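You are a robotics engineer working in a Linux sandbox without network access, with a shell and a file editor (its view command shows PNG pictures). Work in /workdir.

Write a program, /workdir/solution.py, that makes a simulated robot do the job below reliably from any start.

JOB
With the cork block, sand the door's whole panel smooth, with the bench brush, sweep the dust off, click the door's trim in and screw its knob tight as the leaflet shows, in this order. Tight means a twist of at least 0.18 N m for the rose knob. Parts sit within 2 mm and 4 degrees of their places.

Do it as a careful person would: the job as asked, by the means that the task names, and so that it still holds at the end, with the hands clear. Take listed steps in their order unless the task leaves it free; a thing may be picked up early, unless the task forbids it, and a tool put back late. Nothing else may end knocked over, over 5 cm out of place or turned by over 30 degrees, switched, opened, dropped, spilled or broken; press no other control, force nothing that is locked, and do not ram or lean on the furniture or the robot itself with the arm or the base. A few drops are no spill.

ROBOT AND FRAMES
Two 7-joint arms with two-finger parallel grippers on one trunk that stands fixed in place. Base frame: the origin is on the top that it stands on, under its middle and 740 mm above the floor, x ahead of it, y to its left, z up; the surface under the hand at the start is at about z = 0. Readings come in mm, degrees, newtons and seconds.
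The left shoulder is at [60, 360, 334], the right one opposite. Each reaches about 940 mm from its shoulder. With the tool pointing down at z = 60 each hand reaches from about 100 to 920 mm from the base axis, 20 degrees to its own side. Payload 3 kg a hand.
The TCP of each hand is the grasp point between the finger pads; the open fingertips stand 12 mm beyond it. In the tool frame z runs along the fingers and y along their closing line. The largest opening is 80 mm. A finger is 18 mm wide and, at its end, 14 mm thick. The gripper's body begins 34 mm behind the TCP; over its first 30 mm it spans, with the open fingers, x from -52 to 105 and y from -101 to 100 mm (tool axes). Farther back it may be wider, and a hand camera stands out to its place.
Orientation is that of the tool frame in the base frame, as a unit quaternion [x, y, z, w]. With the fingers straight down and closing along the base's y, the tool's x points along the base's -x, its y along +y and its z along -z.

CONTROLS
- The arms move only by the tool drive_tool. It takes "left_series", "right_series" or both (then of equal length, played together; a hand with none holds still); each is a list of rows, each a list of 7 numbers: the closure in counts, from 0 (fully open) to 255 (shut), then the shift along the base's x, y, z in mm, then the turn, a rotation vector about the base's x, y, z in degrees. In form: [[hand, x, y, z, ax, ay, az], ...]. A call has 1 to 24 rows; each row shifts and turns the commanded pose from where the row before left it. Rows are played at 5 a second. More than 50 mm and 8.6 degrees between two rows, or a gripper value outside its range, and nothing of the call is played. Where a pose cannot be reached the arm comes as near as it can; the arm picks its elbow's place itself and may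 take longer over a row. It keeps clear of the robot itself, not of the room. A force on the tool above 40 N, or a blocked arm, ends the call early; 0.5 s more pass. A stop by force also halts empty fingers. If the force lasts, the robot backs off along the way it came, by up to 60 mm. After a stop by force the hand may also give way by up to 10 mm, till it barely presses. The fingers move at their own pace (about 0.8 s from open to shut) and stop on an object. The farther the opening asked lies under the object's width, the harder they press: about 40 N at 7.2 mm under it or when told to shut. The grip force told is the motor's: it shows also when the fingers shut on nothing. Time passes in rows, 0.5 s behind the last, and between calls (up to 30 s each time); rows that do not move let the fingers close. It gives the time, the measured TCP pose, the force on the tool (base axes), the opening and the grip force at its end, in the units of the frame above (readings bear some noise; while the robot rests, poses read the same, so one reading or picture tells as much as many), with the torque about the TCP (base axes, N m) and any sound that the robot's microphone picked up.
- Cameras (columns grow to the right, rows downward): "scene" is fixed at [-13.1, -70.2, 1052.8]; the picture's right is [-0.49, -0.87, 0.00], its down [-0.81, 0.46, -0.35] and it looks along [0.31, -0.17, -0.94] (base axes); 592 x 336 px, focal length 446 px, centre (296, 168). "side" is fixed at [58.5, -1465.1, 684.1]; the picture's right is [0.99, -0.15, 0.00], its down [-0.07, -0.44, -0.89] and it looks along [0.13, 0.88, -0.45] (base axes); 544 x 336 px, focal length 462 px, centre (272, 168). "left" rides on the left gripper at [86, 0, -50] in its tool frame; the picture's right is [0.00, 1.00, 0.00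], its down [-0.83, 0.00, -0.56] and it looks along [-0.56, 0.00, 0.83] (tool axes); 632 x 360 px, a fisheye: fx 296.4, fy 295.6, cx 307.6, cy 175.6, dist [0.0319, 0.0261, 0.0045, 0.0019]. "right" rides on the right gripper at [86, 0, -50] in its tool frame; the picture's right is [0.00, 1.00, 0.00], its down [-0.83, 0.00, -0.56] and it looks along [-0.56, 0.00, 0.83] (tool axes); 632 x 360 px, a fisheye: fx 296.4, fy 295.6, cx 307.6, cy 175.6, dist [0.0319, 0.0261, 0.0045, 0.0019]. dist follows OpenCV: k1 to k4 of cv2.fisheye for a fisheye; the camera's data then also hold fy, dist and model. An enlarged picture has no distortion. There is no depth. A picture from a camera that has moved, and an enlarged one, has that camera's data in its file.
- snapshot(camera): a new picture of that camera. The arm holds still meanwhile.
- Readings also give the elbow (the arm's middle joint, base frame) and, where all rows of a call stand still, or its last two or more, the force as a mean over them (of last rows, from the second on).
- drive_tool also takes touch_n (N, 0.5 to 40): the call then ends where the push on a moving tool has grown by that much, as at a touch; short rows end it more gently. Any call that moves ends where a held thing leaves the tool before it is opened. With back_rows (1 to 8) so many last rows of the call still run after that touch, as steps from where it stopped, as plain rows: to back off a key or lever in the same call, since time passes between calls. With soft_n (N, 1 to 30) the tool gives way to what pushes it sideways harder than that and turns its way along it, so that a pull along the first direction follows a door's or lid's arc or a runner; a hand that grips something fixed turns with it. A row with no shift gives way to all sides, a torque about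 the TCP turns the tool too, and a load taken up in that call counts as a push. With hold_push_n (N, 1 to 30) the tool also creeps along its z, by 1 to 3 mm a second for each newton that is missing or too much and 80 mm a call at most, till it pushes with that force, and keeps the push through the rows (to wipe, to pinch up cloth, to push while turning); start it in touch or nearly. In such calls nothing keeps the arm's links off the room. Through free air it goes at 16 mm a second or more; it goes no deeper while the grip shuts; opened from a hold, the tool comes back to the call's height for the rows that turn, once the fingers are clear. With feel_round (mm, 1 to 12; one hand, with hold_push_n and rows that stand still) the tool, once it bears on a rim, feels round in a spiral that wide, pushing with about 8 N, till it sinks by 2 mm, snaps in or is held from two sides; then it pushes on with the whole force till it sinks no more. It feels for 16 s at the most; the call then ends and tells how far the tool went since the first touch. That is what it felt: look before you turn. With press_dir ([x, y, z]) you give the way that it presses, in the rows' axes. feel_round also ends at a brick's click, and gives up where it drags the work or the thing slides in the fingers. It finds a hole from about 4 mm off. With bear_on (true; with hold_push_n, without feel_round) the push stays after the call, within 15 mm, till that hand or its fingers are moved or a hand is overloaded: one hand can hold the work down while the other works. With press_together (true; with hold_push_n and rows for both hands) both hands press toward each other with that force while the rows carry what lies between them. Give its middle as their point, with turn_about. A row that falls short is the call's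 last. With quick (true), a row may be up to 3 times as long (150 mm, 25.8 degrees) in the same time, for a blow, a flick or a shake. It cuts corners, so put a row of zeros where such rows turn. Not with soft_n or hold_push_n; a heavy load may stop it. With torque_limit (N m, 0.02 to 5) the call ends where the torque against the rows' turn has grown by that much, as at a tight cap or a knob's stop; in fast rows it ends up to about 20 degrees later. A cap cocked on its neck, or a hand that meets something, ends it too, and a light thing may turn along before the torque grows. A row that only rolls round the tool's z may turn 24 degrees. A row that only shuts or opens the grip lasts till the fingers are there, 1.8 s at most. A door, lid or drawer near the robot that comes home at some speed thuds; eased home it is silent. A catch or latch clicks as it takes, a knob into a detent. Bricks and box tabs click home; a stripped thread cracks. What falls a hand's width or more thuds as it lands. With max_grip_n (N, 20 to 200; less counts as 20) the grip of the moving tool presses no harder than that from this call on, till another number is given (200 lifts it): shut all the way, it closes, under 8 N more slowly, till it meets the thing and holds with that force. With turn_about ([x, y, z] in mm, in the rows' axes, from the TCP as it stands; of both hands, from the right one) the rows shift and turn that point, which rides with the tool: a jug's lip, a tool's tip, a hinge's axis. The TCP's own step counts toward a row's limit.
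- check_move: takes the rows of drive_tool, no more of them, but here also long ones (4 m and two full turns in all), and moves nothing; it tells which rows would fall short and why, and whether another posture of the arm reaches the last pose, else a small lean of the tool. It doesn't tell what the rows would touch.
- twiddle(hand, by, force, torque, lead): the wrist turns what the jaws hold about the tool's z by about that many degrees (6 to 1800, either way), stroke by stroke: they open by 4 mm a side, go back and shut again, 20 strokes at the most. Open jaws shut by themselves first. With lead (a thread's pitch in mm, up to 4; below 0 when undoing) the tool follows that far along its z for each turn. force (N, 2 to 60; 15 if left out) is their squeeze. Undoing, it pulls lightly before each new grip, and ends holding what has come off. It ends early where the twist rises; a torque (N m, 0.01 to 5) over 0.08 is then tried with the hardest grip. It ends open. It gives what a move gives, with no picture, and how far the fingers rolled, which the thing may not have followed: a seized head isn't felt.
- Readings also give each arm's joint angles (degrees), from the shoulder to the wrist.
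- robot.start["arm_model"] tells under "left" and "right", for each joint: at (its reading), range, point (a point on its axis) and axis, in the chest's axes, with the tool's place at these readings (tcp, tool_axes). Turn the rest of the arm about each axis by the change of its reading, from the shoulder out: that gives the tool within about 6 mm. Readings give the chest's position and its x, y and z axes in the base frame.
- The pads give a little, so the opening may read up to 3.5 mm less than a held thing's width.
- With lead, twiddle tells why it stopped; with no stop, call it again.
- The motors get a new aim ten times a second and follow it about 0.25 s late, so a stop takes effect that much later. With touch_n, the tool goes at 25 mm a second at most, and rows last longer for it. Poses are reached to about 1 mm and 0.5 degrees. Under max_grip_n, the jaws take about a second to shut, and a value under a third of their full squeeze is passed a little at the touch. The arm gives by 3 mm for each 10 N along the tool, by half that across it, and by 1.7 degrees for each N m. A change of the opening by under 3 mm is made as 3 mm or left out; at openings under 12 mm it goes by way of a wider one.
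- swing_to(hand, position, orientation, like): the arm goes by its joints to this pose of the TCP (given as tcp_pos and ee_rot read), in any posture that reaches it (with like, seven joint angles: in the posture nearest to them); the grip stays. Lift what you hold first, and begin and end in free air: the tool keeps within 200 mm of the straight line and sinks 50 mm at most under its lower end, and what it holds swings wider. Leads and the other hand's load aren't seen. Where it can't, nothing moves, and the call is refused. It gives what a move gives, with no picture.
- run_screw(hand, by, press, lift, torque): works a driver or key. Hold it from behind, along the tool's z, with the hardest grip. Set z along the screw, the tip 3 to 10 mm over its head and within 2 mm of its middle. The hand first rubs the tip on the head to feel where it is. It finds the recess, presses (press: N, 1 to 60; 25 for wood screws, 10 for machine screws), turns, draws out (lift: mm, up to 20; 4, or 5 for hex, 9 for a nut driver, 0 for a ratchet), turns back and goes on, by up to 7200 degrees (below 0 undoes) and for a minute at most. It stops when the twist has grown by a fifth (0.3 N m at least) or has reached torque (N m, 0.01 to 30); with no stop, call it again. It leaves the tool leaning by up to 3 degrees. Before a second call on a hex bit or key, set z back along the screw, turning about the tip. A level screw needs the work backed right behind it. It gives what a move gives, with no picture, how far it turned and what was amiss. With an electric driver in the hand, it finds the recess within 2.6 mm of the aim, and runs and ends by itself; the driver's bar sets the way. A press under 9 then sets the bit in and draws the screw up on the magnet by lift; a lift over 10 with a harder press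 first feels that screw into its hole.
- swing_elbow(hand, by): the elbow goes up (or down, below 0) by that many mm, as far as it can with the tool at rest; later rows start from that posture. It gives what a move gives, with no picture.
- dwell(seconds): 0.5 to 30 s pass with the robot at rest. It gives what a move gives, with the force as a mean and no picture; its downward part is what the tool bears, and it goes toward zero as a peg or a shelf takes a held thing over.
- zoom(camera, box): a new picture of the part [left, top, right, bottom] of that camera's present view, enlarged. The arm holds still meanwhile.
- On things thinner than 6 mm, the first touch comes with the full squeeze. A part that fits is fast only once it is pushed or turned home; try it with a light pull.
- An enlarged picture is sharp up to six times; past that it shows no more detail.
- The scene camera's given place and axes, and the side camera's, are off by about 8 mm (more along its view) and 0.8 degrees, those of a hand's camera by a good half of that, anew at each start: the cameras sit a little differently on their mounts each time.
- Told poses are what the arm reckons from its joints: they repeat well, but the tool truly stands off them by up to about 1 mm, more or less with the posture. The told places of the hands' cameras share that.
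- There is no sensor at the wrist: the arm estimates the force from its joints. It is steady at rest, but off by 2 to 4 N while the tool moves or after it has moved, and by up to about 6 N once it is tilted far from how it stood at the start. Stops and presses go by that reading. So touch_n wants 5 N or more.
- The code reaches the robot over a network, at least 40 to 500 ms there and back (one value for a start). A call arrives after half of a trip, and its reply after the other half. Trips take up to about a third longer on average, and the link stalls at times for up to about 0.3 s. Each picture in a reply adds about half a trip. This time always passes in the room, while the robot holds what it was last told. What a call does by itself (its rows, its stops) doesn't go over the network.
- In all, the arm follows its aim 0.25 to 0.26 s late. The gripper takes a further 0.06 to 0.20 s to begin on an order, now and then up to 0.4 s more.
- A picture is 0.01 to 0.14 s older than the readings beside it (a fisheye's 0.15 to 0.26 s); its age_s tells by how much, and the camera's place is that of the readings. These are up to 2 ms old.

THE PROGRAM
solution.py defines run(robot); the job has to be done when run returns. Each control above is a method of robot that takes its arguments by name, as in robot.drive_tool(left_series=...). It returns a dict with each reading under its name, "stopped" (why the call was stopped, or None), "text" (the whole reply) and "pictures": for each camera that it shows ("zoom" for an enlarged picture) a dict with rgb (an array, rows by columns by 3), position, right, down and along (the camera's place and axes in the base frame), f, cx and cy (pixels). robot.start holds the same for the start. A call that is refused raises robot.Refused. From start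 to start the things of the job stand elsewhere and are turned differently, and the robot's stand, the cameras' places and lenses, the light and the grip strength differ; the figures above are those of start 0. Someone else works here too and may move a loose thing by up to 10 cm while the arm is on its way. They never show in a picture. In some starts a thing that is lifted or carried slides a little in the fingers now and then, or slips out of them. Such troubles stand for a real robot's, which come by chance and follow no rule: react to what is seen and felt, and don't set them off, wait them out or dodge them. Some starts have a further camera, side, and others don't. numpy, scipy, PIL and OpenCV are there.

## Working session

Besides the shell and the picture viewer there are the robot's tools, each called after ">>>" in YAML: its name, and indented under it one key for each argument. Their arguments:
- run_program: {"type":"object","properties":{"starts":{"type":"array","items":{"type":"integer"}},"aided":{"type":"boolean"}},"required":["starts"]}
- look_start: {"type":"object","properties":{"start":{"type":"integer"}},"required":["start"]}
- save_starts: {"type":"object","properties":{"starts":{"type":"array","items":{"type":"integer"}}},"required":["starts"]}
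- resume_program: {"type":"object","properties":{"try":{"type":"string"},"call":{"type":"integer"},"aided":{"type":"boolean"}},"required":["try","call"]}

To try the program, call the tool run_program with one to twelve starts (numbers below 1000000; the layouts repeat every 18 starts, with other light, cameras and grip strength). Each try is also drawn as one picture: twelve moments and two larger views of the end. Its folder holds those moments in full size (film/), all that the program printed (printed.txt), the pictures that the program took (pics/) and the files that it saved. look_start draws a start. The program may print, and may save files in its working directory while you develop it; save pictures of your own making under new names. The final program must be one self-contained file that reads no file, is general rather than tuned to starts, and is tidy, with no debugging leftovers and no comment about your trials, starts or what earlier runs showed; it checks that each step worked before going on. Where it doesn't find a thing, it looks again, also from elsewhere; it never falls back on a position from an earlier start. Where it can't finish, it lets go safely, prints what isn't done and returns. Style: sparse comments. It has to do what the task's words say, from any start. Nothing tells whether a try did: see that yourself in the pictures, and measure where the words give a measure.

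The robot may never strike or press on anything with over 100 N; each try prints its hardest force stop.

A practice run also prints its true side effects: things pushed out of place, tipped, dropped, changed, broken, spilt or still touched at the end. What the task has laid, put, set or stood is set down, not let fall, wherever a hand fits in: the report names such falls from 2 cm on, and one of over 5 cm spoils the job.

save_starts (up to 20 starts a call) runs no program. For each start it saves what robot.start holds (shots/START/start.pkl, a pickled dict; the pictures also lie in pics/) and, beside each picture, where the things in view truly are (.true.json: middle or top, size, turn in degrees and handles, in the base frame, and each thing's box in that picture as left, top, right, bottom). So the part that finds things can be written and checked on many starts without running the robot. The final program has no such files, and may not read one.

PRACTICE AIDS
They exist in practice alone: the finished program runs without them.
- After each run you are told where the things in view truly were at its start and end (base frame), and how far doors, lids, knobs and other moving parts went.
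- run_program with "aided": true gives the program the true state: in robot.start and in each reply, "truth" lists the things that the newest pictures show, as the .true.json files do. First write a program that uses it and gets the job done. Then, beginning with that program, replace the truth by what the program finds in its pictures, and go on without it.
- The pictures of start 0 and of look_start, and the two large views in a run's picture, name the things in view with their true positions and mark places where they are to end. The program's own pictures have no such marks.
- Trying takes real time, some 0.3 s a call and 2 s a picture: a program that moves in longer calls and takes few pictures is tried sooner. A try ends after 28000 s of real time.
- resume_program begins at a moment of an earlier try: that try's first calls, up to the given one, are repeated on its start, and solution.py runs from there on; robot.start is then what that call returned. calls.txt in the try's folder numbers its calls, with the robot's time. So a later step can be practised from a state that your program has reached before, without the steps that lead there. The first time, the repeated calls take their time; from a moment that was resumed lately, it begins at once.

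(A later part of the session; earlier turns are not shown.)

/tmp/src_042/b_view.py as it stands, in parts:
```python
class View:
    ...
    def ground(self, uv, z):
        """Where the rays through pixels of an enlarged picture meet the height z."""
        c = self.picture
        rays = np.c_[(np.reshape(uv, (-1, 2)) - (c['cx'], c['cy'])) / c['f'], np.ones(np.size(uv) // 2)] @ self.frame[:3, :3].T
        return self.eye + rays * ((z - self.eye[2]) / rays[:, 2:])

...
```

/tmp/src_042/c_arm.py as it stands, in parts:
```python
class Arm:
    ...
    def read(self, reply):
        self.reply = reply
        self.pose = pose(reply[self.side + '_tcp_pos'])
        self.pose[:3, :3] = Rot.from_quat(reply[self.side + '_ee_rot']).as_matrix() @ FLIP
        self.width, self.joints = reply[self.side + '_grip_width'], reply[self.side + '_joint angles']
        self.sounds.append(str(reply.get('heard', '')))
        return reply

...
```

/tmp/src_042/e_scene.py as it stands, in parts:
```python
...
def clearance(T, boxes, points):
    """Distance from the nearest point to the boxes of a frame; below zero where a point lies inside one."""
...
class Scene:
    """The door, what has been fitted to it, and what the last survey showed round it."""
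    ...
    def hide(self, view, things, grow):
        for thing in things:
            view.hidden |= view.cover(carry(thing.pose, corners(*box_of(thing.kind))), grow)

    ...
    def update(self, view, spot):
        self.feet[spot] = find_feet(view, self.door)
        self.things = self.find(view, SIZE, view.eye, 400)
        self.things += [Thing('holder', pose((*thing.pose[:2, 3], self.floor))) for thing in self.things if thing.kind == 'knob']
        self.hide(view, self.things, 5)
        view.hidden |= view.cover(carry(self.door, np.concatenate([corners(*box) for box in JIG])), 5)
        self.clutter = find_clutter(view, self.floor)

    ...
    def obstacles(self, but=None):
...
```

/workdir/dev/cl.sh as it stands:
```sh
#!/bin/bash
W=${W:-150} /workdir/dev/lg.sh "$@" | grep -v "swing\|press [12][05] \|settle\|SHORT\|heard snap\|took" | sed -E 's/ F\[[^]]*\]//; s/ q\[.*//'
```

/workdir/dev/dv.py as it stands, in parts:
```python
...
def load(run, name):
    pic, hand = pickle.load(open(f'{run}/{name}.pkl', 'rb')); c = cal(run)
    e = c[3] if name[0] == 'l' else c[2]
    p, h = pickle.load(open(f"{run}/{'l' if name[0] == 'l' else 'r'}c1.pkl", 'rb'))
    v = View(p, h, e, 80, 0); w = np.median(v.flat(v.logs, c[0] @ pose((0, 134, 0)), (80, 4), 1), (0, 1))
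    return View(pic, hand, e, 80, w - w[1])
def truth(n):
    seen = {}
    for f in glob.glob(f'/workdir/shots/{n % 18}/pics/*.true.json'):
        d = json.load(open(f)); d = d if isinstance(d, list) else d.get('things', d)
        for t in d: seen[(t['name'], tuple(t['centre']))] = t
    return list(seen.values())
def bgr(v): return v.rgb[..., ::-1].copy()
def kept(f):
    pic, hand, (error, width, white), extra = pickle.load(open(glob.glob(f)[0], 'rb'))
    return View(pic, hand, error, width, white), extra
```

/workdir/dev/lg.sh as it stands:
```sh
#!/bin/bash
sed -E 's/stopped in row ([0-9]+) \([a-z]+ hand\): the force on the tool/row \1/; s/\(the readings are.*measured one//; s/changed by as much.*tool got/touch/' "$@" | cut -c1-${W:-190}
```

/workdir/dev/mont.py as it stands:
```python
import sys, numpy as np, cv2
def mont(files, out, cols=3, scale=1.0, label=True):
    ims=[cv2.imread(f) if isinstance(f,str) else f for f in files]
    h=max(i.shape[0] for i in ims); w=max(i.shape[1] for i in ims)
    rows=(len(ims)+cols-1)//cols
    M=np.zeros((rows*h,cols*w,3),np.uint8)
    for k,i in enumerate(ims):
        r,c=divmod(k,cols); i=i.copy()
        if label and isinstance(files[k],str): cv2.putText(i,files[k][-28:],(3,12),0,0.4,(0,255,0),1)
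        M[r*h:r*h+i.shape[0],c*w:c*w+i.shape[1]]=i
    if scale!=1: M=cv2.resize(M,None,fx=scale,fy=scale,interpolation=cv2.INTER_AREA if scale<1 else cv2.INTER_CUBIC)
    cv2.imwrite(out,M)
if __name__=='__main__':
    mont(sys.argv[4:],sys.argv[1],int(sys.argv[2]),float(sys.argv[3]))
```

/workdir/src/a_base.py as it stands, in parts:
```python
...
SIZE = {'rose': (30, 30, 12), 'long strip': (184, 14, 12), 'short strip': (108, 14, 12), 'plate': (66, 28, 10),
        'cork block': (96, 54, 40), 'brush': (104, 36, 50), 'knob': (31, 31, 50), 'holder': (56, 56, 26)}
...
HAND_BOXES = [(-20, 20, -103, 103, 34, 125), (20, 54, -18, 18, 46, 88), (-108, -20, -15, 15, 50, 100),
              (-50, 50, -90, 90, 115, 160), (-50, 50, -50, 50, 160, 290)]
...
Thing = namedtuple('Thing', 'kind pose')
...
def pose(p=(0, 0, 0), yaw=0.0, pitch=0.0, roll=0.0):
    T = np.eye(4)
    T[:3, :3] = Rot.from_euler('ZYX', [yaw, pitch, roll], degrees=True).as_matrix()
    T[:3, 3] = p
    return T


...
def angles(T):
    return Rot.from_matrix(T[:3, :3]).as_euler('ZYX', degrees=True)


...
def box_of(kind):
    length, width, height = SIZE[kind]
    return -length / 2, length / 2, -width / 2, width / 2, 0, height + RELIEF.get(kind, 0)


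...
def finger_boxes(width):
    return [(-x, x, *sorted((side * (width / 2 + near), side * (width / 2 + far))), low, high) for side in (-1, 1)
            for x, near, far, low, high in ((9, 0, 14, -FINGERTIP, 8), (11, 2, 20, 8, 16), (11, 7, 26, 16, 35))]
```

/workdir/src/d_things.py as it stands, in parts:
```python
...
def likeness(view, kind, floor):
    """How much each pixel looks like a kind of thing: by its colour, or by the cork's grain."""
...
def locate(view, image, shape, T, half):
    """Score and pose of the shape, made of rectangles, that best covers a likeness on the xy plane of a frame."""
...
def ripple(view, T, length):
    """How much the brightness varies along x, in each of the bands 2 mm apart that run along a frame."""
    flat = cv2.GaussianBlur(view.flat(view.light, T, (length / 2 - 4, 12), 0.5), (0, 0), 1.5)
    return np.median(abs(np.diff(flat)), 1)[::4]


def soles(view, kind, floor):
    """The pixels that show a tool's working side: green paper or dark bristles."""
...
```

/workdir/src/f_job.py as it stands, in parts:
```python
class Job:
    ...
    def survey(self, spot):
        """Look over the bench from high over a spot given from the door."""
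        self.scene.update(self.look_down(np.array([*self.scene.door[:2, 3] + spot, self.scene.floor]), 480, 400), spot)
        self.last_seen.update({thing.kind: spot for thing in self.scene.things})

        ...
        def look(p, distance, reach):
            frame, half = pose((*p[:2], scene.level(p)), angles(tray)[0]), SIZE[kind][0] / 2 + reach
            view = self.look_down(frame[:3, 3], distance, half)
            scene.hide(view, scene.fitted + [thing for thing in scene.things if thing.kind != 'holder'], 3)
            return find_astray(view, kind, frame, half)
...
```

```bash
cd /workdir; f() { dev/cl.sh runs/043_start$1/log.txt | grep -v "note\|score\|sight" | sed -n "/$2/,\$p" | head -$3; }; echo "## 8"; f 8 set_knob 14; echo "## 9"; f 9 sweep 50; echo "## 6"; f 6 set_knob 14;  echo "## 2"; f 2 set_knob 12
```

```text
## 8
== call 561 t996 set_knob
plan knob right cost 16 at [ 529. -588.    8.] 0 grip [ 0.  0. 44.] [-60.  28.] 49 to [ 336. -446.] 0
   STOP row 19 passed its limit at 40 N  r t1011 p[ 530.3 -588.9  231.5] a[-60.   28.1  -0. ] w79.4
TROUBLE Failed('row 19 passed its limit at 40 N (the readings are from after the stop); the commanded pose is n r t1011 p[ 530.3 -588.9  231.5] a[-60.
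== call 571 t1013 set_knob
plan knob right cost 16 at [ 529. -589.    8.] 0 grip [ 0.  0. 44.] [-60.  28.] 49 to [ 336. -446.] 0
   STOP row 19 passed its limit at 40 N  r t1024 p[ 529.6 -589.3  230.7] a[-60.   28.1   0.3] w79.4
TROUBLE Failed('row 19 passed its limit at 40 N (the readings are from after the stop); the commanded pose is n r t1024 p[ 529.6 -589.3  230.7] a[-60.
== call 578 t1026 set_knob
plan knob right cost 18 at [ 529. -589.    8.] 0 grip [ 0.  0. 44.] [-60.  28.] 49 to [ 336. -446.] 0
   STOP row 19 passed its limit at 40 N  r t1037 p[ 529.1 -589.4  230.9] a[-59.5  28.4   0.4] w79.4
TROUBLE Failed('row 19 passed its limit at 40 N (the readings are from after the stop); the commanded pose is n r t1037 p[ 529.1 -589.4  230.9] a[-59.
== call 585 t1038 set_knob
plan knob right cost 15 at [ 529. -589.    8.] 0 grip [ 0.  0. 44.] [-60.  28.] 49 to [ 336. -446.] 0
## 9
== call 122 t216 sweep
plan brush right cost 20 at [ 169. -602.    0.] 23 grip [ 0.  0. 42.] [ 0. 28.] 54 to [ 335. -284.] 0
#### dropped brush 0 r t244 p[ 179.8 -577.5   94.3] a[30.2 28.   0.2] w60.6
TROUBLE Failed('scripted drop') r t244 p[ 179.8 -577.5   94.3] a[30.2 28.   0.2] w60.6
== call 140 t245 retrieve brush
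  seek brush [ 161.1 -611.4    0. ] 30 tilt 0
     truth ([161.0, -610.0, 25.0], 30.0, 0)
  picked up [-20.   0.  29.] [180.  28.] dz 0.6 r t271 p[ 143.5 -621.    54.1] a[-149.9   27.7    0.3] w35.6
  lowered 0.1 r t280 p[ 354.4 -285.    59.5] a[ 0.  28.1 -0.3] w35.6
  seek brush [ 334.7 -285.2   30. ] 0 tilt 0
     truth ([335.0, -285.0, 55.0], -180.0, 0)
== call 167 t292 sweep
plan brush right cost 1 at [ 335. -286.   30.] 0 grip [ 0.  0. 41.] [ 0. 20.] 54 to [ 335. -284.] 0
  lowered 0.3 r t317 p[ 334.9 -283.9   72.3] a[-0.1 20.1  0.2] w35.6
    press 7  r t319 p[ 335.1 -283.8   72. ] a[-0.3 20.  -0.2] w35.6
  lowered -0.6 r t343 p[ 161.8 -610.5   41.4] a[30.3 20.   0.3] w35.6
  panel [nan  0.]
TROUBLE Failed('the panel is still dusty') r t348 p[ 161.9 -610.6  116.9] a[30.3 20.   0.3] w79.6
== call 196 t350 sweep
plan brush right cost 24 at [ 172. -601.    0.] 28 grip [ 0.  0. 42.] [ 0. 28.] 54 to [ 335. -284.] 0
TROUBLE Failed('the brush is no longer where it was seen') r t364 p[ 171.9 -600.9  150.9] a[27.8 27.8 -0. ] w79.6
== call 207 t366 sweep
plan brush right cost 23 at [ 171. -603.    0.] 28 grip [ 0.  0. 42.] [ 0. 28.] 54 to [ 335. -284.] 0
TROUBLE Failed('the brush is no longer where it was seen') r t382 p[ 171.2 -603.6  152.2] a[28.  27.9 -0.1] w79.6
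== call 217 t384 sweep
plan brush right cost 24 at [ 171. -601.    0.] 28 grip [ 0.  0. 42.] [ 0. 28.] 54 to [ 335. -284.] 0
TROUBLE Failed('the brush is no longer where it was seen') r t399 p[ 171.4 -600.4  152.5] a[28.1 28.1  0.1] w79.6
RESULT False
== call 227 t401 <lambda>
## 6
== call 742 t1416 set_knob
plan knob right cost 1 at [ 509. -579.    8.] 0 grip [ 0.  0. 43.] [-30.  20.] 49 to [ 335. -447.] 0
#### dropped knob 1 r t1441 p[ 444.1 -529.5   96.4] a[-30.2  19.7  -0.3] w55.0
TROUBLE Failed('scripted drop') r t1441 p[ 444.1 -529.5   96.4] a[-30.2  19.7  -0.3] w55.0
   heard crash t1442
== call 758 t1443 retrieve knob
TROUBLE Failed('the knob was not found again') r t1463 p[ 442.6 -284.7  390.3] a[-0.1 33.9 -0.3] w80.0
== call 772 t1466 set_knob
TROUBLE Failed('no knob was seen that can be taken') r t1515 p[ 506.7 -544.   390.2] a[-0.1 34.1 -0. ] w80.0
== call 800 t1518 set_knob
TROUBLE Failed('no knob was seen that can be taken') r t1572 p[ 506.9 -543.5  390.6] a[ 0.  33.9  0. ] w80.0
== call 830 t1574 set_knob
TROUBLE Failed('no knob was seen that can be taken') r t1628 p[ 506.2 -544.7  391.2] a[ 0.  34.1  0. ] w80.0
RESULT False
## 2
== call 1237 t2356 set_knob
plan knob right cost 1 at [ 505. -574.    8.] 0 grip [ 0.  0. 43.] [-30.  20.] 49 to [ 336. -396.] 0
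#### dropped knob 3 r t2382 p[ 409.3 -473.6  107.5] a[-30.1  19.9  -0.2] w54.6
TROUBLE Failed('scripted drop') r t2382 p[ 409.3 -473.6  107.5] a[-30.1  19.9  -0.2] w54.6
== call 1254 t2384 retrieve knob
   heard crash t2388
TROUBLE Failed('the knob was not found again') r t2407 p[ 442.3 -284.1  390.8] a[-0.1 34.  -0.3] w79.6
== call 1271 t2409 set_knob
TROUBLE Failed('no knob was seen that can be taken') r t2453 p[ 506.6 -543.8  390.5] a[-0.1 34.1 -0. ] w79.6
== call 1298 t2455 set_knob
TROUBLE Failed('no knob was seen that can be taken') r t2505 p[ 507.5 -543.6  390.6] a[ 0.1 34.1 -0.2] w79.6
== call 1327 t2507 set_knob
```

```bash
cd /workdir && W=260 dev/lg.sh runs/043_start9/log.txt | sed -n '/call 167/,/call 207/p' | grep -v score; echo; W=260 dev/lg.sh runs/043_start8/log.txt | grep -n "plate\|set_knob" | head -20;  W=260 dev/lg.sh runs/043_start8/log.txt | sed -n '/call 561/,/call 571/p'; grep -A12 set_knob runs/039_start26/log.txt | cut -c1-220
```

```text
== call 167 t292 sweep
plan brush right cost 1 at [ 335. -286.   30.] 0 grip [ 0.  0. 41.] [ 0. 20.] 54 to [ 335. -284.] 0
  took, close-up shift [-1.  1.  0.] r t312 p[ 334.3 -285.3   96.7] a[-0.2 19.8 -0.3] F[-3  0 -1] w35.6 q[-13  -4  27 164  10  40   5]
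  lowered 0.3 r t317 p[ 334.9 -283.9   72.3] a[-0.1 20.1  0.2] F[-3  2 -1] w35.6 q[-13   2  27 163   7  34   8]
    press 7  r t319 p[ 335.1 -283.8   72. ] a[-0.3 20.  -0.2] F[-6  2  6] w35.6 q[-13   2  27 163   6  34   8] 
  lowered -0.6 r t343 p[ 161.8 -610.5   41.4] a[30.3 20.   0.3] F[-1  0  1] w35.6 q[-42   8 -28 167 -80  16 -20]
   note ["right hand out of reach, approached as far as the arm can: row 1 (row 1: the arm would meet the robot's body; short by 5.0 mm and 0.0 degrees)"]
   SHORT [ 365. -284.  203.] [ 0. 30.  0.] r t347 p[ 161.9 -610.6  116.4] a[30.3 20.   0.3] F[-1  1 -2] w54.6 q[-24 -22 -46 174 -66  39 -40]
  panel [nan  0.]
TROUBLE Failed('the panel is still dusty') r t348 p[ 161.9 -610.6  116.9] a[30.3 20.   0.3] F[-2  2 -1] w79.6 q[-24 -22 -46 174 -66  39 -40]
   note ["right hand out of reach, approached as far as the arm can: row 1 (row 1: the arm would meet the robot's body; short by 13.0 mm and 0.0 degrees)"]
   SHORT [ 162. -611.  130.] [30. 20.  0.] r t350 p[ 161.9 -610.6  116.9] a[30.3 20.   0.3] F[-2  2 -1] w79.6 q[-24 -22 -46 174 -66  39 -40]
== call 196 t350 sweep
   note ["right hand out of reach, approached as far as the arm can: row 1 (row 1: the arm would meet the robot's body; short by 25.0 mm and 0.0 degrees)"]
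   note ["right hand out of reach, approached as far as the arm can: row 1 (row 1: the arm would meet the robot's body; short by 29.0 mm and 2.0 degrees)"]
   SHORT [ 442. -284.  390.] [ 0. 34.  0.] r t352 p[ 161.9 -610.6  116.9] a[30.3 20.   0.3] F[-2  2 -1] w79.6 q[-24 -22 -46 174 -66  39 -40]
    swing r t355 p[ 441.9 -283.4  390.2] a[ 0.  34.1  0.1] F[ 0  0 -2] w79.6 q[ 17  -8  -8 117   4 105   9]
plan brush right cost 24 at [ 172. -601.    0.] 28 grip [ 0.  0. 42.] [ 0. 28.] 54 to [ 335. -284.] 0
TROUBLE Failed('the brush is no longer where it was seen') r t364 p[ 171.9 -600.9  150.9] a[27.8 27.8 -0. ] F[-1  1  0] w79.6 q[ -6 -37 -53 172 -67  64 -30]
== call 207 t366 sweep

173:== call 487 t872 (('plate', 0, -163, 0),)
174:plan plate right cost 4 at [ 376. -638.   -0.] -1 grip [ 0.  0. 17.] [ 0. 10.] 46 to [ 336. -447.] 0
176:#### dropped plate 1 r t903 p[ 359.4 -552.6   76.2] a[-0.6 10.2 -0.1] F[0 0 0] w51.9 q[ -9   6 -22 158  -7  25 -24]
178:== call 507 t906 retrieve plate
183:  seek plate [ 368.7 -603.1   -0. ] 0 tilt 0
191:  seek plate [ 359.1 -285.1   30. ] 90 tilt 0
193:== call 533 t951 (('plate', 0, -163, 0),)
194:plan plate right cost 18 at [ 358. -285.   30.] -89 grip [ 0.  0. 17.] [180.  10.] 46 to [ 336. -447.] -180
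202:== call 561 t996 set_knob
206:== call 571 t1013 set_knob
210:== call 578 t1026 set_knob
214:== call 585 t1038 set_knob
218:== call 592 t1051 set_knob
== call 561 t996 set_knob
plan knob right cost 16 at [ 529. -588.    8.] 0 grip [ 0.  0. 44.] [-60.  28.] 49 to [ 336. -446.] 0
   STOP row 19 passed its limit at 40 N  r t1011 p[ 530.3 -588.9  231.5] a[-60.   28.1  -0. ] F[1 0 3] w79.4 q[ -8  18 -25 110  20  81  19]
TROUBLE Failed('row 19 passed its limit at 40 N (the readings are from after the stop); the commanded pose is n r t1011 p[ 530.3 -588.9  231.5] a[-60.   28.1  -0. ] F[1 0 3] w79.4 q[ -8  18 -25 110  20  81  19]
== call 571 t1013 set_knob
== call 439 t856 set_knob
plan knob right cost 2 at [ 528. -581.    8.] 0 grip [ 0.  0. 43.] [-60.  20.] 49 to [ 335. -447.] 0
  took, close-up shift [ 4.5 -5.   0. ] r t880 p[ 533.5 -585.5   76.7] a[-59.9  20.3  -0.1] F[-1  2  0] w29.8 q[ -4  31 -24 117  28  56  12]
    settle miss [ 0.12  0.3  -0.24] [-0.53  0.2  -0.33] z 86.6
   note ['the right tool went since the first touch: [-3.4, 0.2, -0.3]']
    press 9 {'feel_round': 3} r t908 p[ 331.6 -446.    79.3] a[-59.9  19.8   0.2] F[ 1 -2  8] w29.8 q[  4  -1 -25 165  23  33  18] 
   note ['the right tool went since the first touch: [5.9, -1.5, -0.5]']
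    press 9 {'feel_round': 6} r t925 p[ 337.6 -447.5   78.7] a[-60.   20.6   0.2] F[-1  5  9] w29.8 q[  3   1 -24 164  24  34  17] 
    sink False 0.9 r t925 p[ 337.6 -447.5   78.7] a[-60.   20.6   0.2] F[-1  5  9] w29.8 q[  3   1 -24 164  24  34  17]
    settle miss [-0.38 -0.2   0.06] [ 0.24 -0.23  0.2 ] z 86.6
   note ['the right tool went since the first touch: [-2.5, -0.4, -0.2]']
    press 9 {'feel_round': 3} r t955 p[ 331.8 -446.8   78.6] a[-60.   19.3   0.1] F[ 0 -2 11] w29.8 q[  3  -1 -23 165  23  32  18] 
   note ['the right tool went since the first touch: [5.7, -2.0, -0.3]']
--
== call 501 t1082 set_knob
plan knob right cost 1 at [ 359. -288.   30.] 0 grip [ 0.  0. 43.] [ 0. 20.] 49 to [ 335. -447.] 0
  took, close-up shift [0.6 0.8 0. ] r t1102 p[ 359.7 -286.9   98.9] a[-0.  19.9 -0.2] F[-2  1  0] w29.8 q[  6  -1   7 159   6  41   7]
    settle miss [ 0.05  0.37 -0.54] [-0.4  -0.08 -0.3 ] z 87.0
    sink True 11.5 r t1122 p[ 335.  -446.9   68.5] a[ 0.2 19.9  0. ] F[ 0 -1  2] w29.8 q[ -9   3  -7 163  -9  34  -8]
== call 524 t1125 screw_knob
    swing r t1135 p[ 335.1 -446.8  281. ] a[-0.2  0.   0.1] F[-2  2  0] w45.8 q[ 106   73 -128  162   50   84  -60]
    settle miss [-0.31 -0.33  0.07] [0.   0.11 0.11] z 60.9
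   STOP stopped in row 6 (right hand): the torque grew by the amount asked; the commanded pose is now the measured one r t1183 p[ 335.3 -447.4   60.7] a[-51.2  -0.2   0.4] F[-2  0  0] w30.1 q[ 88  54 -77 166  92  52 -23]
   note ['fingers rolled: 60.0', 'strokes: 1']
    tighten False r t1190 p[ 334.8 -447.4   60.3] a[-111.3    0.2    0.4] F[0 1 0] w47.0 q[ 84  40 -76 166  87  39  37]
   STOP stopped in row 6 (right hand): the torque grew by the amount asked; the commanded pose is now the measured one r t1244 p[ 335.3 -447.    60.6] a[-13.3   0.    0.3] F[-1  1  1] w30.1 q[ 83  38 -76 166  85  37 -60]
   STOP the twist at the wrist rose to the torque asked for r t1258 p[ 335.5 -447.3   60. ] a[-30.3   0.    0.1] F[-1  1  1] w46.9 q[ 83  38 -76 166  85  36 -43]
```

View /workdir/runs/043_start8/film.png

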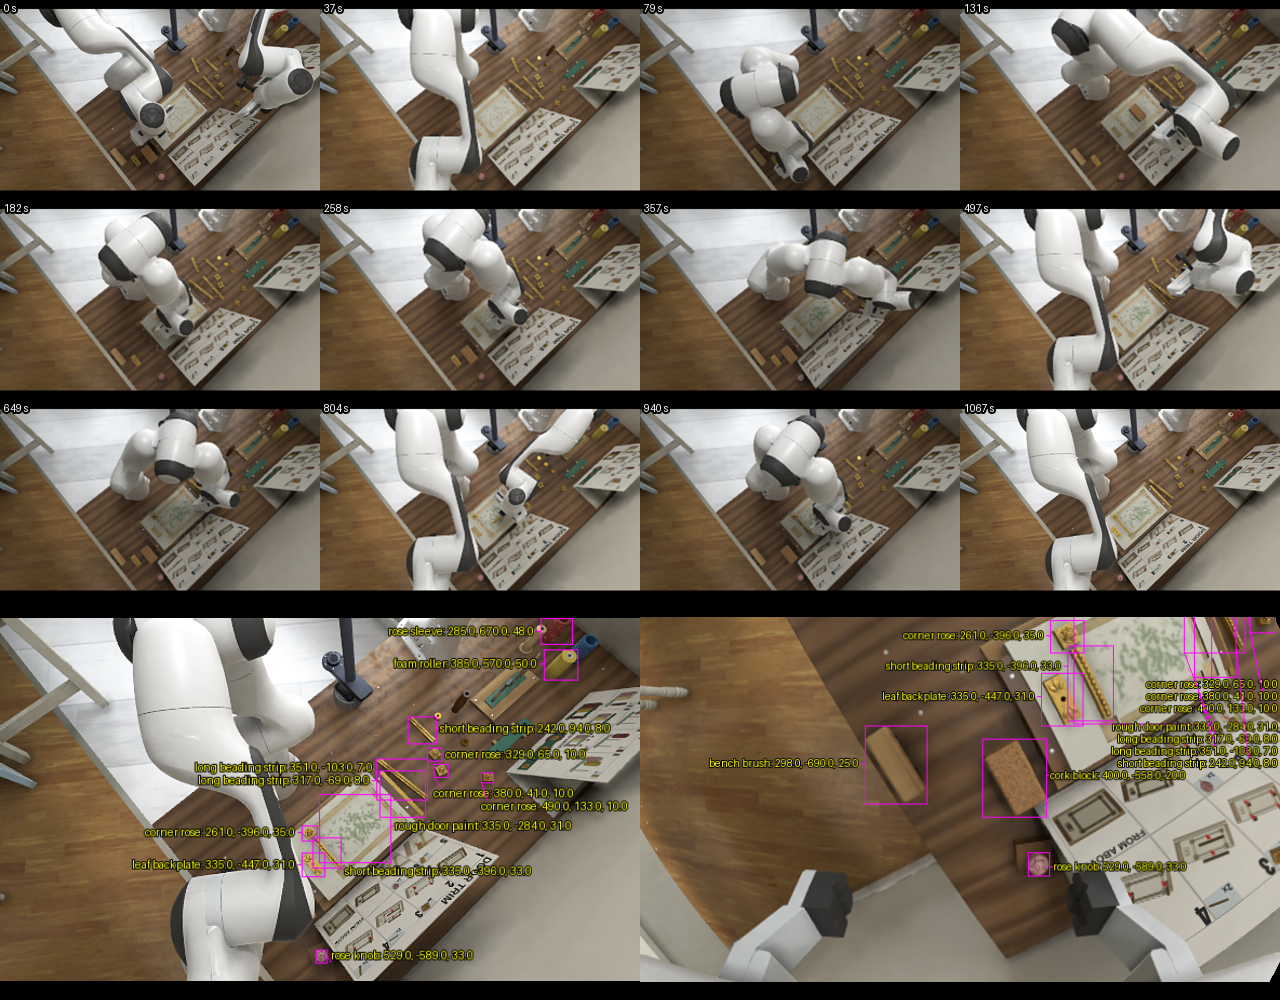

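```bash
cd /workdir && sed -n '566,573p' runs/043_start8/calls.txt | cut -c1-400; cat > /tmp/d1.py <<'E'
exec(open('/workdir/dev/dv.py').read())
for t in truth(8):
    if 'leaflet' in t['name'] or t['centre'][0]>560: print({k:t[k] for k in t if k not in('box',)})
s=pickle.load(open('runs/043_start8/state_571.pkl','rb'))
sc=Scene(s['scene']['door'],[np.array([60,360,334.]),np.array([60,-360,334.])]); sc.__dict__.update(s['scene']); sc.fitted=[Thing(*t) for t in sc.fitted]; sc.things=[Thing(*t) for t in sc.things]
for k,f in sc.feet.items(): print(k,len(f),f.min(0) if len(f) else '',f.max(0) if len(f) else '', f[np.argsort(f[:,1])][::12,:2].round().tolist())
pts=sc.obstacles()
for z in range(290,150,-20):
    T=pose((530,-589,z),-60,28); print(z,clearance(T,HAND_BOXES+finger_boxes(80),pts))
print(sc.clutter.shape, sc.clutter.max(0))
fs=sorted(glob.glob('runs/043_start8/*survey.pkl'))[-1:]; mont([bgr(kept(f)[0]) for f in fs],'dev/m1.png',1,1.3)
E
python3 /tmp/d1.py
```

```text
566 1005.5 s drive_tool
567 1005.6 s zoom
568 1007.1 s drive_tool
569 1011.4 s drive_tool
570 1012.1 s drive_tool
571 1013.1 s drive_tool
572 1017.3 s drive_tool
573 1018.1 s drive_tool
{'name': 'door leaflet', 'centre': [570.0, -275.0, 133.0], 'size': [420.0, 193.0, 265.0], 'yaw': -91.0, 'tilt': 0, 'foot_top_z': [0.0, 265.0]}
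door 101 [ 475.02 -489.69   -0.01] [479.02 -61.69  -0.01] [[479.0, -490.0], [475.0, -442.0], [475.0, -394.0], [475.0, -346.0], [475.0, -298.0], [475.0, -242.0], [475.0, -194.0], [475.0, -146.0], [475.0, -82.0]]
(65, -310) 65 [ 459.37 -772.11   -0.01] [ 727.37 -508.11   -0.01] [[527.0, -772.0], [727.0, -716.0], [727.0, -668.0], [727.0, -620.0], [727.0, -572.0], [459.0, -524.0]]
(65, 0) 13 [ 462.77 -554.4    -0.01] [610.77  61.6   -0.01] [[463.0, -554.0], [611.0, 62.0]]
290 12.0
270 12.0
250 9.861922324324134
230 2.2291418999761845
210 -1.2700394750426085
190 4.001388001299322
170 9.097374830277545
(147, 3) [ 764.47 -468.05   13.99]
```

View /workdir/dev/m1.png

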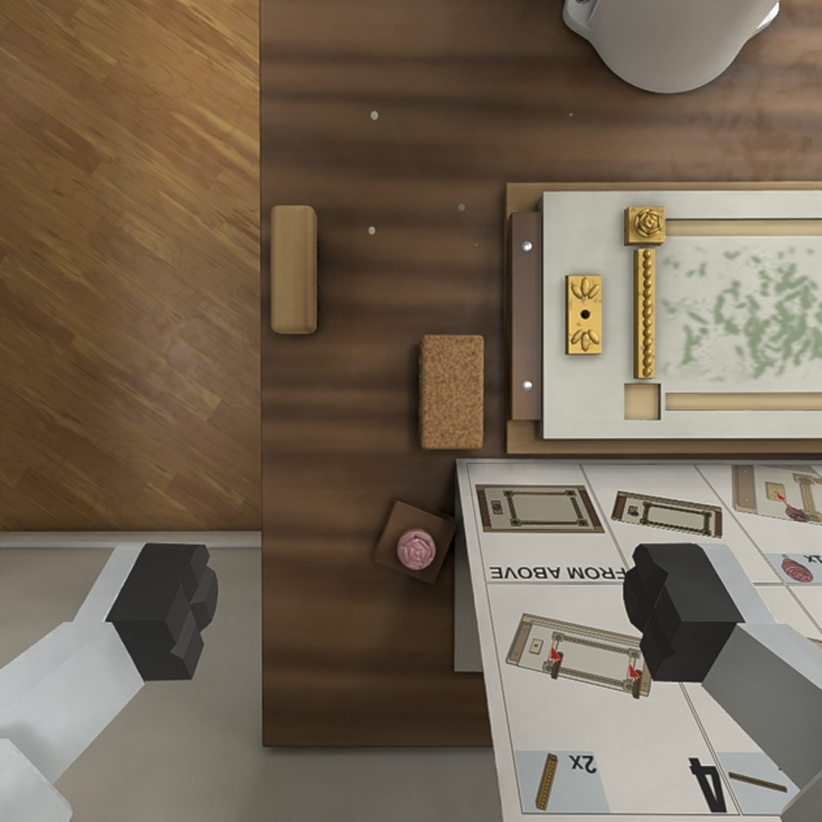

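```bash
cd /workdir && f() { W=${W:-170} dev/cl.sh runs/043_start$1/log.txt | grep -v "sight" | sed -n "/$2/,\$p" | head -$3; }; echo "## 1"; f 1 "dropped brush" 16; echo "## 2"; f 2 "dropped plate" 40 | grep -v score; echo "## 4"; f 4 "dropped rose" 24 | grep -v score;  ls runs/043_start1/*look.pkl | tail -5
```

```text
## 1
#### dropped brush 2 r t255 p[ 316.8 -543.7  102. ] a[-2.8 19.9  0.1] w60.6
TROUBLE Failed('scripted drop') r t255 p[ 316.8 -543.7  102. ] a[-2.8 19.9  0.1] w60.6
== call 143 t258 retrieve brush
     score 0.37 [ 316. -531.]
     score 0.34 [ 307. -512.]
     score 0.40 [ 308. -528.]
     score 0.30 [ 455. -819.]
     score 0.18 [332. 270.]
     score 0.16 [535. 227.]
     score 0.26 [ 518. -335.]
     score 0.19 [ 315. -511.]
TROUBLE Failed('the brush was not found again') r t278 p[ 442.3 -283.7  390.4] a[-0.1 34.  -0. ] w79.6
== call 158 t280 sweep
TROUBLE Failed('no brush was seen that can be taken') r t333 p[ 507.  -543.7  390.1] a[-0.3 33.9 -0.1] w79.6
== call 187 t335 sweep
TROUBLE Failed('no brush was seen that can be taken') r t385 p[ 505.4 -543.9  389.9] a[ 0.1 33.8  0. ] w79.6
## 2
#### dropped plate 2 r t1278 p[ 360.7 -482.6   70.2] a[-12.6  10.   -0.2] w52.0
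TROUBLE Failed('scripted drop') r t1278 p[ 360.7 -482.6   70.2] a[-12.6  10.   -0.2] w52.0
== call 688 t1280 retrieve plate
  seek plate [ 369.4 -553.9   -0. ] -12 tilt 90
     truth ([369.0, -554.0, 6.0], 78.0, 180)
  picked up [ 0.  0. 18.] [ 0. 20.] dz 0.2 r t1307 p[ 368.6 -554.    42.7] a[-12.3  20.   -0.1] w27.0
  lowered -0.2 r t1315 p[ 360.6 -283.8   47.8] a[90.2 20.1  0.1] w27.0
  seek plate [ 361.2 -282.9   30. ] 90 tilt 90
     truth ([360.0, -283.0, 36.0], -179.0, 180)
  picked up [24.  0. 16.] [0. 0.] dz -0.3 r t1343 p[ 361.3 -259.3   69.9] a[90.4  0.3 -0.3] w27.1
  lowered 0.8 l t1380 p[ 360.9 -259.2   46.8] a[-90.2  -0.4  -0.1] w10.7
  seek plate [ 362.2 -281.9   30. ] -90 tilt 90
     truth ([361.0, -281.0, 44.0], 10.0, 90)
  picked up [ 0.  0. 18.] [180.  20.] dz 0.0 r t1420 p[ 362.  -282.5   72.2] a[90.3 19.9  0.1] w10.7
  lowered 0.0 r t1431 p[ 359.9 -284.1   47.9] a[-89.9  20.   -0.2] w10.7
  seek plate [ 360.2 -285.9   30. ] -90 tilt 90
     truth ([360.0, -285.0, 44.0], -161.0, 90)
  picked up [ 0.  0. 18.] [180.  28.] dz -0.3 r t1460 p[ 360.2 -286.3   72.7] a[89.8 28.  -0.2] w10.7
  lowered 0.2 r t1470 p[ 360.1 -283.5   48.2] a[-89.9  28.   -0.1] w10.7
  seek plate [ 360.2 -285.9   30. ] -90 tilt 90
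## 4
#### dropped rose 3 r t387 p[ 366.8 -171.3   82.9] a[23.6 28.  -0.4] w54.2
TROUBLE Failed('scripted drop') r t387 p[ 366.8 -171.3   82.9] a[23.6 28.  -0.4] w54.2
== call 221 t389 retrieve rose
  seek rose [376.3 -53.   -0. ] 102 tilt 90
     truth ([376.0, -53.0, 10.0], 102.0, 180)
  picked up [ 0.  0. 17.] [-90.  10.] dz 0.1 r t414 p[376.1 -52.9  42.2] a[12.3 10.4  0.3] w29.3
  lowered 0.2 r t421 p[ 359.7 -283.5   47.7] a[ 0.2 10.1 -0.3] w29.3
  seek rose [ 358.6 -283.7   30. ] 90 tilt 90
     truth []
  picked up [ 0.  0. 16.] [ 0. 45.] dz -0.0 r t449 p[ 358.1 -283.6   71.3] a[90.2 44.5 -0.1] w29.6
  lowered -3.3 r t457 p[ 360.5 -285.1   46.9] a[ 90.4 -25.1   0.3] w29.6
  seek rose [ 359.6 -264.7   30. ] 90 tilt 90
runs/043_start1/016_look.pkl
runs/043_start1/022_look.pkl
runs/043_start1/023_look.pkl
runs/043_start1/024_look.pkl
runs/043_start1/025_look.pkl
```

```bash
cd /workdir && cat > /tmp/c5.py <<'E'
exec(open('/workdir/dev/dv.py').read())
fs=sorted(glob.glob('runs/043_start2/*.pkl')); fs=[f for f in fs if 'state' not in f]
ims=[]
for f in fs:
    if 'look' not in f: continue
    v,ex=kept(f)
    if v.eye[2]>400 or len(ex[3])!=3: continue
    c=v.ground(np.array(v.rgb.shape[1::-1])/2,30)[0]
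    im=np.float32(np.where(v.hidden,0.4,likeness(v,'plate',30)))
    fits=[locate(v,im,[sh],pose(c+(0,0,14),90),78) for sh in ((-33,33,-14,14),(-33,33,-5.5,5.5))]
    T=max(fits,key=lambda q:q[0])[1]
    flat=v.flat(v.gold,T,(28,9),0.25)
    print(f[-12:],[round(q[0],2) for q in fits],T[:2,3].round(),round(angles(T)[0]),v.eye.round(),'ripple',(ripple(v,T,66)*1000).round(),[int(np.polyfit(np.arange(flat.shape[1]),h.sum(0),1,full=True)[1][0]) for h in np.array_split(flat>0.38,2)])
    ims.append(bgr(v))
    if len(ims)==6: break
v,_=kept('runs/043_start1/022_look.pkl'); ims.append(bgr(v))
ims.append(cv2.cvtColor(np.uint8(255*np.maximum(likeness(v,'brush',0),0.8*soles(v,'brush',0))),cv2.COLOR_GRAY2BGR))
mont(ims,'dev/m1.png',4,0.55)
E
python3 /tmp/c5.py
```

```text
078_look.pkl [0.82, 0.61] [ 371. -554.] 169 [ 366. -546.  276.] ripple [2. 3. 4. 3. 2. 4. 2. 2. 2. 2. 2. 2. 6.] [5497, 5717]
080_look.pkl [0.95, 0.68] [ 361. -283.] 90 [ 359. -281.  307.] ripple [3. 3. 4. 3. 3. 2. 2. 4. 3. 2. 5. 3. 3.] [2786, 2404]
082_look.pkl [0.46, 0.94] [ 362. -282.] 90 [ 360. -278.  307.] ripple [ 9. 10. 10.  8.  2.  2.  2.  3.  3.  5.  9.  5.  6.] [539, 109]
084_look.pkl [0.47, 0.93] [ 360. -283.] -90 [ 359. -283.  307.] ripple [ 7.  6.  7.  7.  2.  3.  3.  3.  3.  9. 13. 11. 11.] [868, 175]
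086_look.pkl [0.47, 0.94] [ 360. -285.] -90 [ 358. -281.  306.] ripple [ 7.  7.  8.  6.  3.  3.  2.  2.  2.  8. 10. 13. 12.] [77, 413]
088_look.pkl [0.48, 0.93] [ 360. -287.] 90 [ 359. -283.  307.] ripple [12. 12. 12.  8.  3.  3.  3.  3.  2.  7.  7.  6.  8.] [140, 824]
```

View /workdir/dev/m1.png

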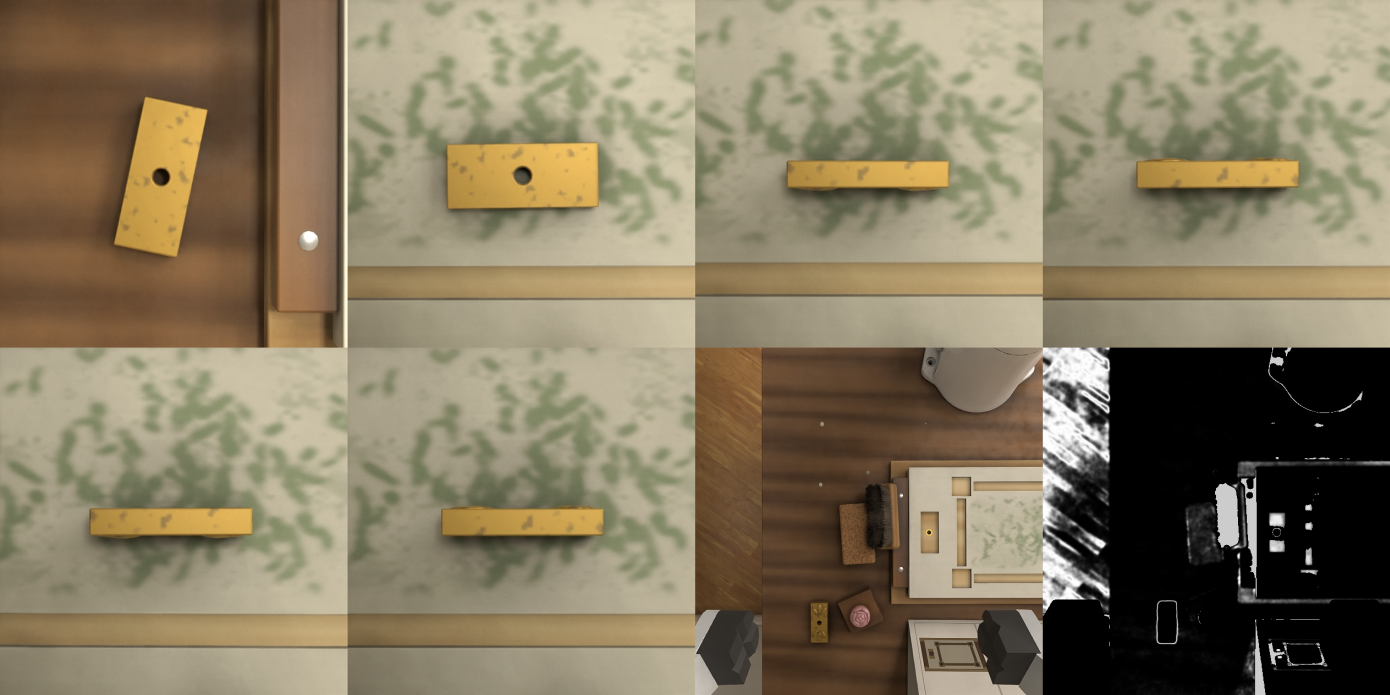

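```bash
cd /workdir && cat > /tmp/c6.py <<'E'
exec(open('/workdir/dev/dv.py').read())
import re
for run in sorted(glob.glob('runs/043_start*')):
  for f in sorted(glob.glob(run+'/*look.pkl')):
    v,ex=kept(f)
    if v.eye[2]>400 or len(ex[3]) not in (1,2) or abs(v.eye[0]-360)>40 or abs(v.eye[1]+284)>40: continue
    c=v.ground(np.array(v.rgb.shape[1::-1])/2,30)[0]
    sc=Scene(ex[2],[]); sc.hide(v,[Thing(*t) for t in ex[3]],3)
    like=likeness(v,'plate',30); im=np.float32(np.where(v.hidden,0.4,like))
    s,k,T=max([(*locate(v,im,[box_of(k)[:4]],pose(c+(0,0,14),90),SIZE[k][0]/2+45)[:1],k,locate(v,im,[box_of(k)[:4]],pose(c+(0,0,14),90),SIZE[k][0]/2+45)[1]) for k in ('long strip','short strip')],key=lambda q:q[0])
    flat=v.flat(like,T,(SIZE[k][0]/2-5,12),0.25); b=ripple(v,T,SIZE[k][0])
    r=[int(np.polyfit(np.arange(flat.shape[1]),h.sum(0),1,full=True)[1][0]) for h in np.array_split(flat,2)]
    print(f[9:-9],k,round(s,2),'upright',b[5:8].min().round(3),'ripple back',b[:6].sum()>b[7:].sum(),(b[:6].sum()/b[7:].sum()).round(2),'ragged back',r[0]>r[1],r)
E
python3 /tmp/c6.py; W=150 dev/cl.sh runs/043_start4/log.txt | grep -v "sight\|score" | sed -n '/dropped short/,$p' | head -48
```

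```text
start11/064 long strip 0.95 upright 0.013 ripple back False 0.56 ragged back False [905, 971]
start11/068 long strip 0.95 upright 0.015 ripple back False 0.59 ragged back False [1002, 1093]
start11/077 short strip 0.85 upright 0.001 ripple back True 1.06 ragged back True [454, 323]
start11/079 short strip 0.92 upright 0.002 ripple back False 0.42 ragged back False [298, 1646]
start11/081 short strip 0.91 upright 0.002 ripple back False 0.4 ragged back False [385, 2142]
start11/085 short strip 0.91 upright 0.002 ripple back False 0.34 ragged back False [626, 2128]
start11/087 short strip 0.96 upright 0.02 ripple back False 0.89 ragged back False [296, 332]
start2/058 long strip 0.9 upright 0.002 ripple back True 2.77 ragged back True [3457, 1363]
start2/060 long strip 0.95 upright 0.016 ripple back False 0.76 ragged back False [1569, 1584]
start2/069 short strip 0.91 upright 0.003 ripple back True 2.66 ragged back True [2125, 522]
start2/071 short strip 0.96 upright 0.015 ripple back False 0.91 ragged back False [332, 370]
start4/070 long strip 0.94 upright 0.022 ripple back False 0.97 ragged back False [708, 890]
start4/081 short strip 0.96 upright 0.002 ripple back True 1.12 ragged back True [278, 211]
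start4/083 short strip 0.95 upright 0.003 ripple back True 1.11 ragged back True [275, 222]
start4/085 short strip 0.96 upright 0.002 ripple back False 0.83 ragged back False [128, 307]
start4/087 short strip 0.96 upright 0.002 ripple back True 1.15 ragged back True [320, 227]
start4/089 short strip 0.95 upright 0.002 ripple back True 1.12 ragged back True [345, 201]
start4/091 short strip 0.96 upright 0.003 ripple back True 1.02 ragged back True [316, 200]
start4/093 short strip 0.91 upright 0.003 ripple back False 0.34 ragged back False [337, 1551]
start4/095 short strip 0.91 upright 0.002 ripple back True 2.23 ragged back True [2071, 320]
start4/097 short strip 0.95 upright 0.025 ripple back False 0.7 ragged back True [297, 270]
start6/073 short strip 0.95 upright 0.018 ripple back True 1.34 ragged back True [380, 208]
start6/083 short strip 0.39 upright 0.009 ripple back True 1.35 ragged back True [70419, 18334]
start8/053 short strip 0.91 upright 0.002 ripple back False 0.39 ragged back False [979, 2125]
start8/055 short strip 0.95 upright 0.016 ripple back True 1.32 ragged back False [220, 527]
start8/064 short strip 0.38 upright 0.01 ripple back True 1.39 ragged back True [69601, 14150]
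#### dropped short strip 3 r t988 p[ 286.8 -101.8   75.7] a[ 2.1 20.2  0.5] w38.0
TROUBLE Failed('scripted drop') r t988 p[ 286.8 -101.8   75.7] a[ 2.1 20.2  0.5] w38.0
== call 558 t991 retrieve short strip
  seek short strip [283.3 -48.7  -0. ] -180 tilt 90
     truth ([284.0, -48.0, 8.0], 93.0, 140)
TROUBLE Failed('the fingers did not close on the short strip') l t1031 p[324.3 -50.7  30.1] a[ 0.  -0.3 -0.3] w0.0
== call 582 t1035 retrieve short strip
  seek short strip [284.2 -48.2  -0. ] 0 tilt 90
     truth ([284.0, -50.0, 8.0], 90.0, 140)
  picked up [20.  0. 18.] [ 0. 20.] dz -0.1 r t1076 p[304.2 -48.3  42.7] a[ 0.2 20.   0. ] w13.3
  lowered 0.2 r t1084 p[ 359.2 -264.    48.4] a[89.9 20.1  0.1] w13.3
  seek short strip [ 358.6 -284.7   30. ] -90 tilt 90
     truth []
  picked up [-20.   0.  19.] [180.  28.] dz 0.2 r t1114 p[ 358.3 -264.9   74.3] a[90.2 28.1 -0. ] w13.3
  lowered -0.0 r t1125 p[ 360.7 -302.8   49. ] a[-89.4  27.9   0.2] w13.3
  seek short strip [ 359.6 -283.7   30. ] -90 tilt 90
     truth []
  picked up [-20.   0.  19.] [180.  28.] dz 0.6 r t1156 p[ 359.5 -263.5   73.9] a[90.2 27.9 -0. ] w13.3
  lowered -0.3 r t1166 p[ 359.8 -303.5   49.1] a[-90.1  28.2  -0.1] w13.3
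  seek short strip [ 359.6 -284.7   30. ] -90 tilt 90
     truth ([360.0, -285.0, 38.0], -180.0, 180)
  picked up [-20.   0.  19.] [180.  28.] dz -0.4 r t1196 p[ 359.1 -265.2   73.5] a[90.4 28.   0.4] w13.3
  lowered -0.0 r t1207 p[ 359.9 -302.2   48.4] a[-89.7  28.2  -0.1] w13.3
  seek short strip [ 359.6 -282.7   30. ] -90 tilt 90
     truth []
  picked up [ 0.  0. 18.] [180.  20.] dz -0.3 r t1236 p[ 359.7 -282.8   73.2] a[90.  20.1 -0.2] w13.3
  lowered 0.0 r t1247 p[ 360.3 -282.5   48. ] a[-89.7  19.9   0. ] w13.3
  seek short strip [ 359.6 -282.7   30. ] -90 tilt 90
     truth ([360.0, -283.0, 38.0], -180.0, 180)
  picked up [ 0.  0. 18.] [180.  20.] dz 0.2 r t1276 p[ 359.9 -282.7   73.5] a[90.4 20.1 -0. ] w13.3
  lowered 0.3 r t1287 p[ 360.7 -284.9   48.8] a[-89.7  20.1   0.1] w13.3
  seek short strip [ 359.6 -285.7   30. ] 90 tilt 90
     truth ([360.0, -286.0, 38.0], 0.0, 180)
  picked up [35.  0. 16.] [0. 0.] dz -0.3 r t1322 p[ 359.7 -250.3   71.1] a[90.   0.1  0.4] w13.3
  lowered 1.5 l t1360 p[ 359.4 -250.8   48. ] a[-89.8  -0.1   0.1] w15.4
  seek short strip [ 358.6 -285.7   30. ] -90 tilt 90
     truth ([360.0, -285.0, 37.0], -180.0, 90)
  picked up [-20.   0.  19.] [180.  28.] dz 1.1 r t1399 p[ 358.7 -266.7   74.7] a[89.8 28.2 -0.3] w15.4
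  lowered -0.1 r t1409 p[ 360.6 -302.4   49.8] a[-89.6  27.8   0.1] w15.4
TROUBLE Failed('the short strip could not be set upright') r t1412 p[ 360.2 -301.9  109.4] a[-89.6  27.8   0.1] w32.2
== call 766 t1414 retrieve short strip
  seek short strip [ 360.1 -283.5   30. ] 90 tilt 90
     truth ([360.0, -284.0, 37.0], 1.0, 90)
  picked up [35.  0. 16.] [0. 0.] dz 0.2 r t1444 p[ 360.1 -248.3   71.4] a[90.1 -0.2  0.4] w15.4
  lowered 1.1 l t1482 p[ 359.4 -249.4   47.6] a[-90.1   0.1  -0.1] w13.3
  seek short strip [ 359.7 -282.7   30. ] 90 tilt 0
     truth ([360.0, -283.0, 38.0], 0.0, 0)
== call 808 t1504 (('short strip', 0, -112, 0),)
```

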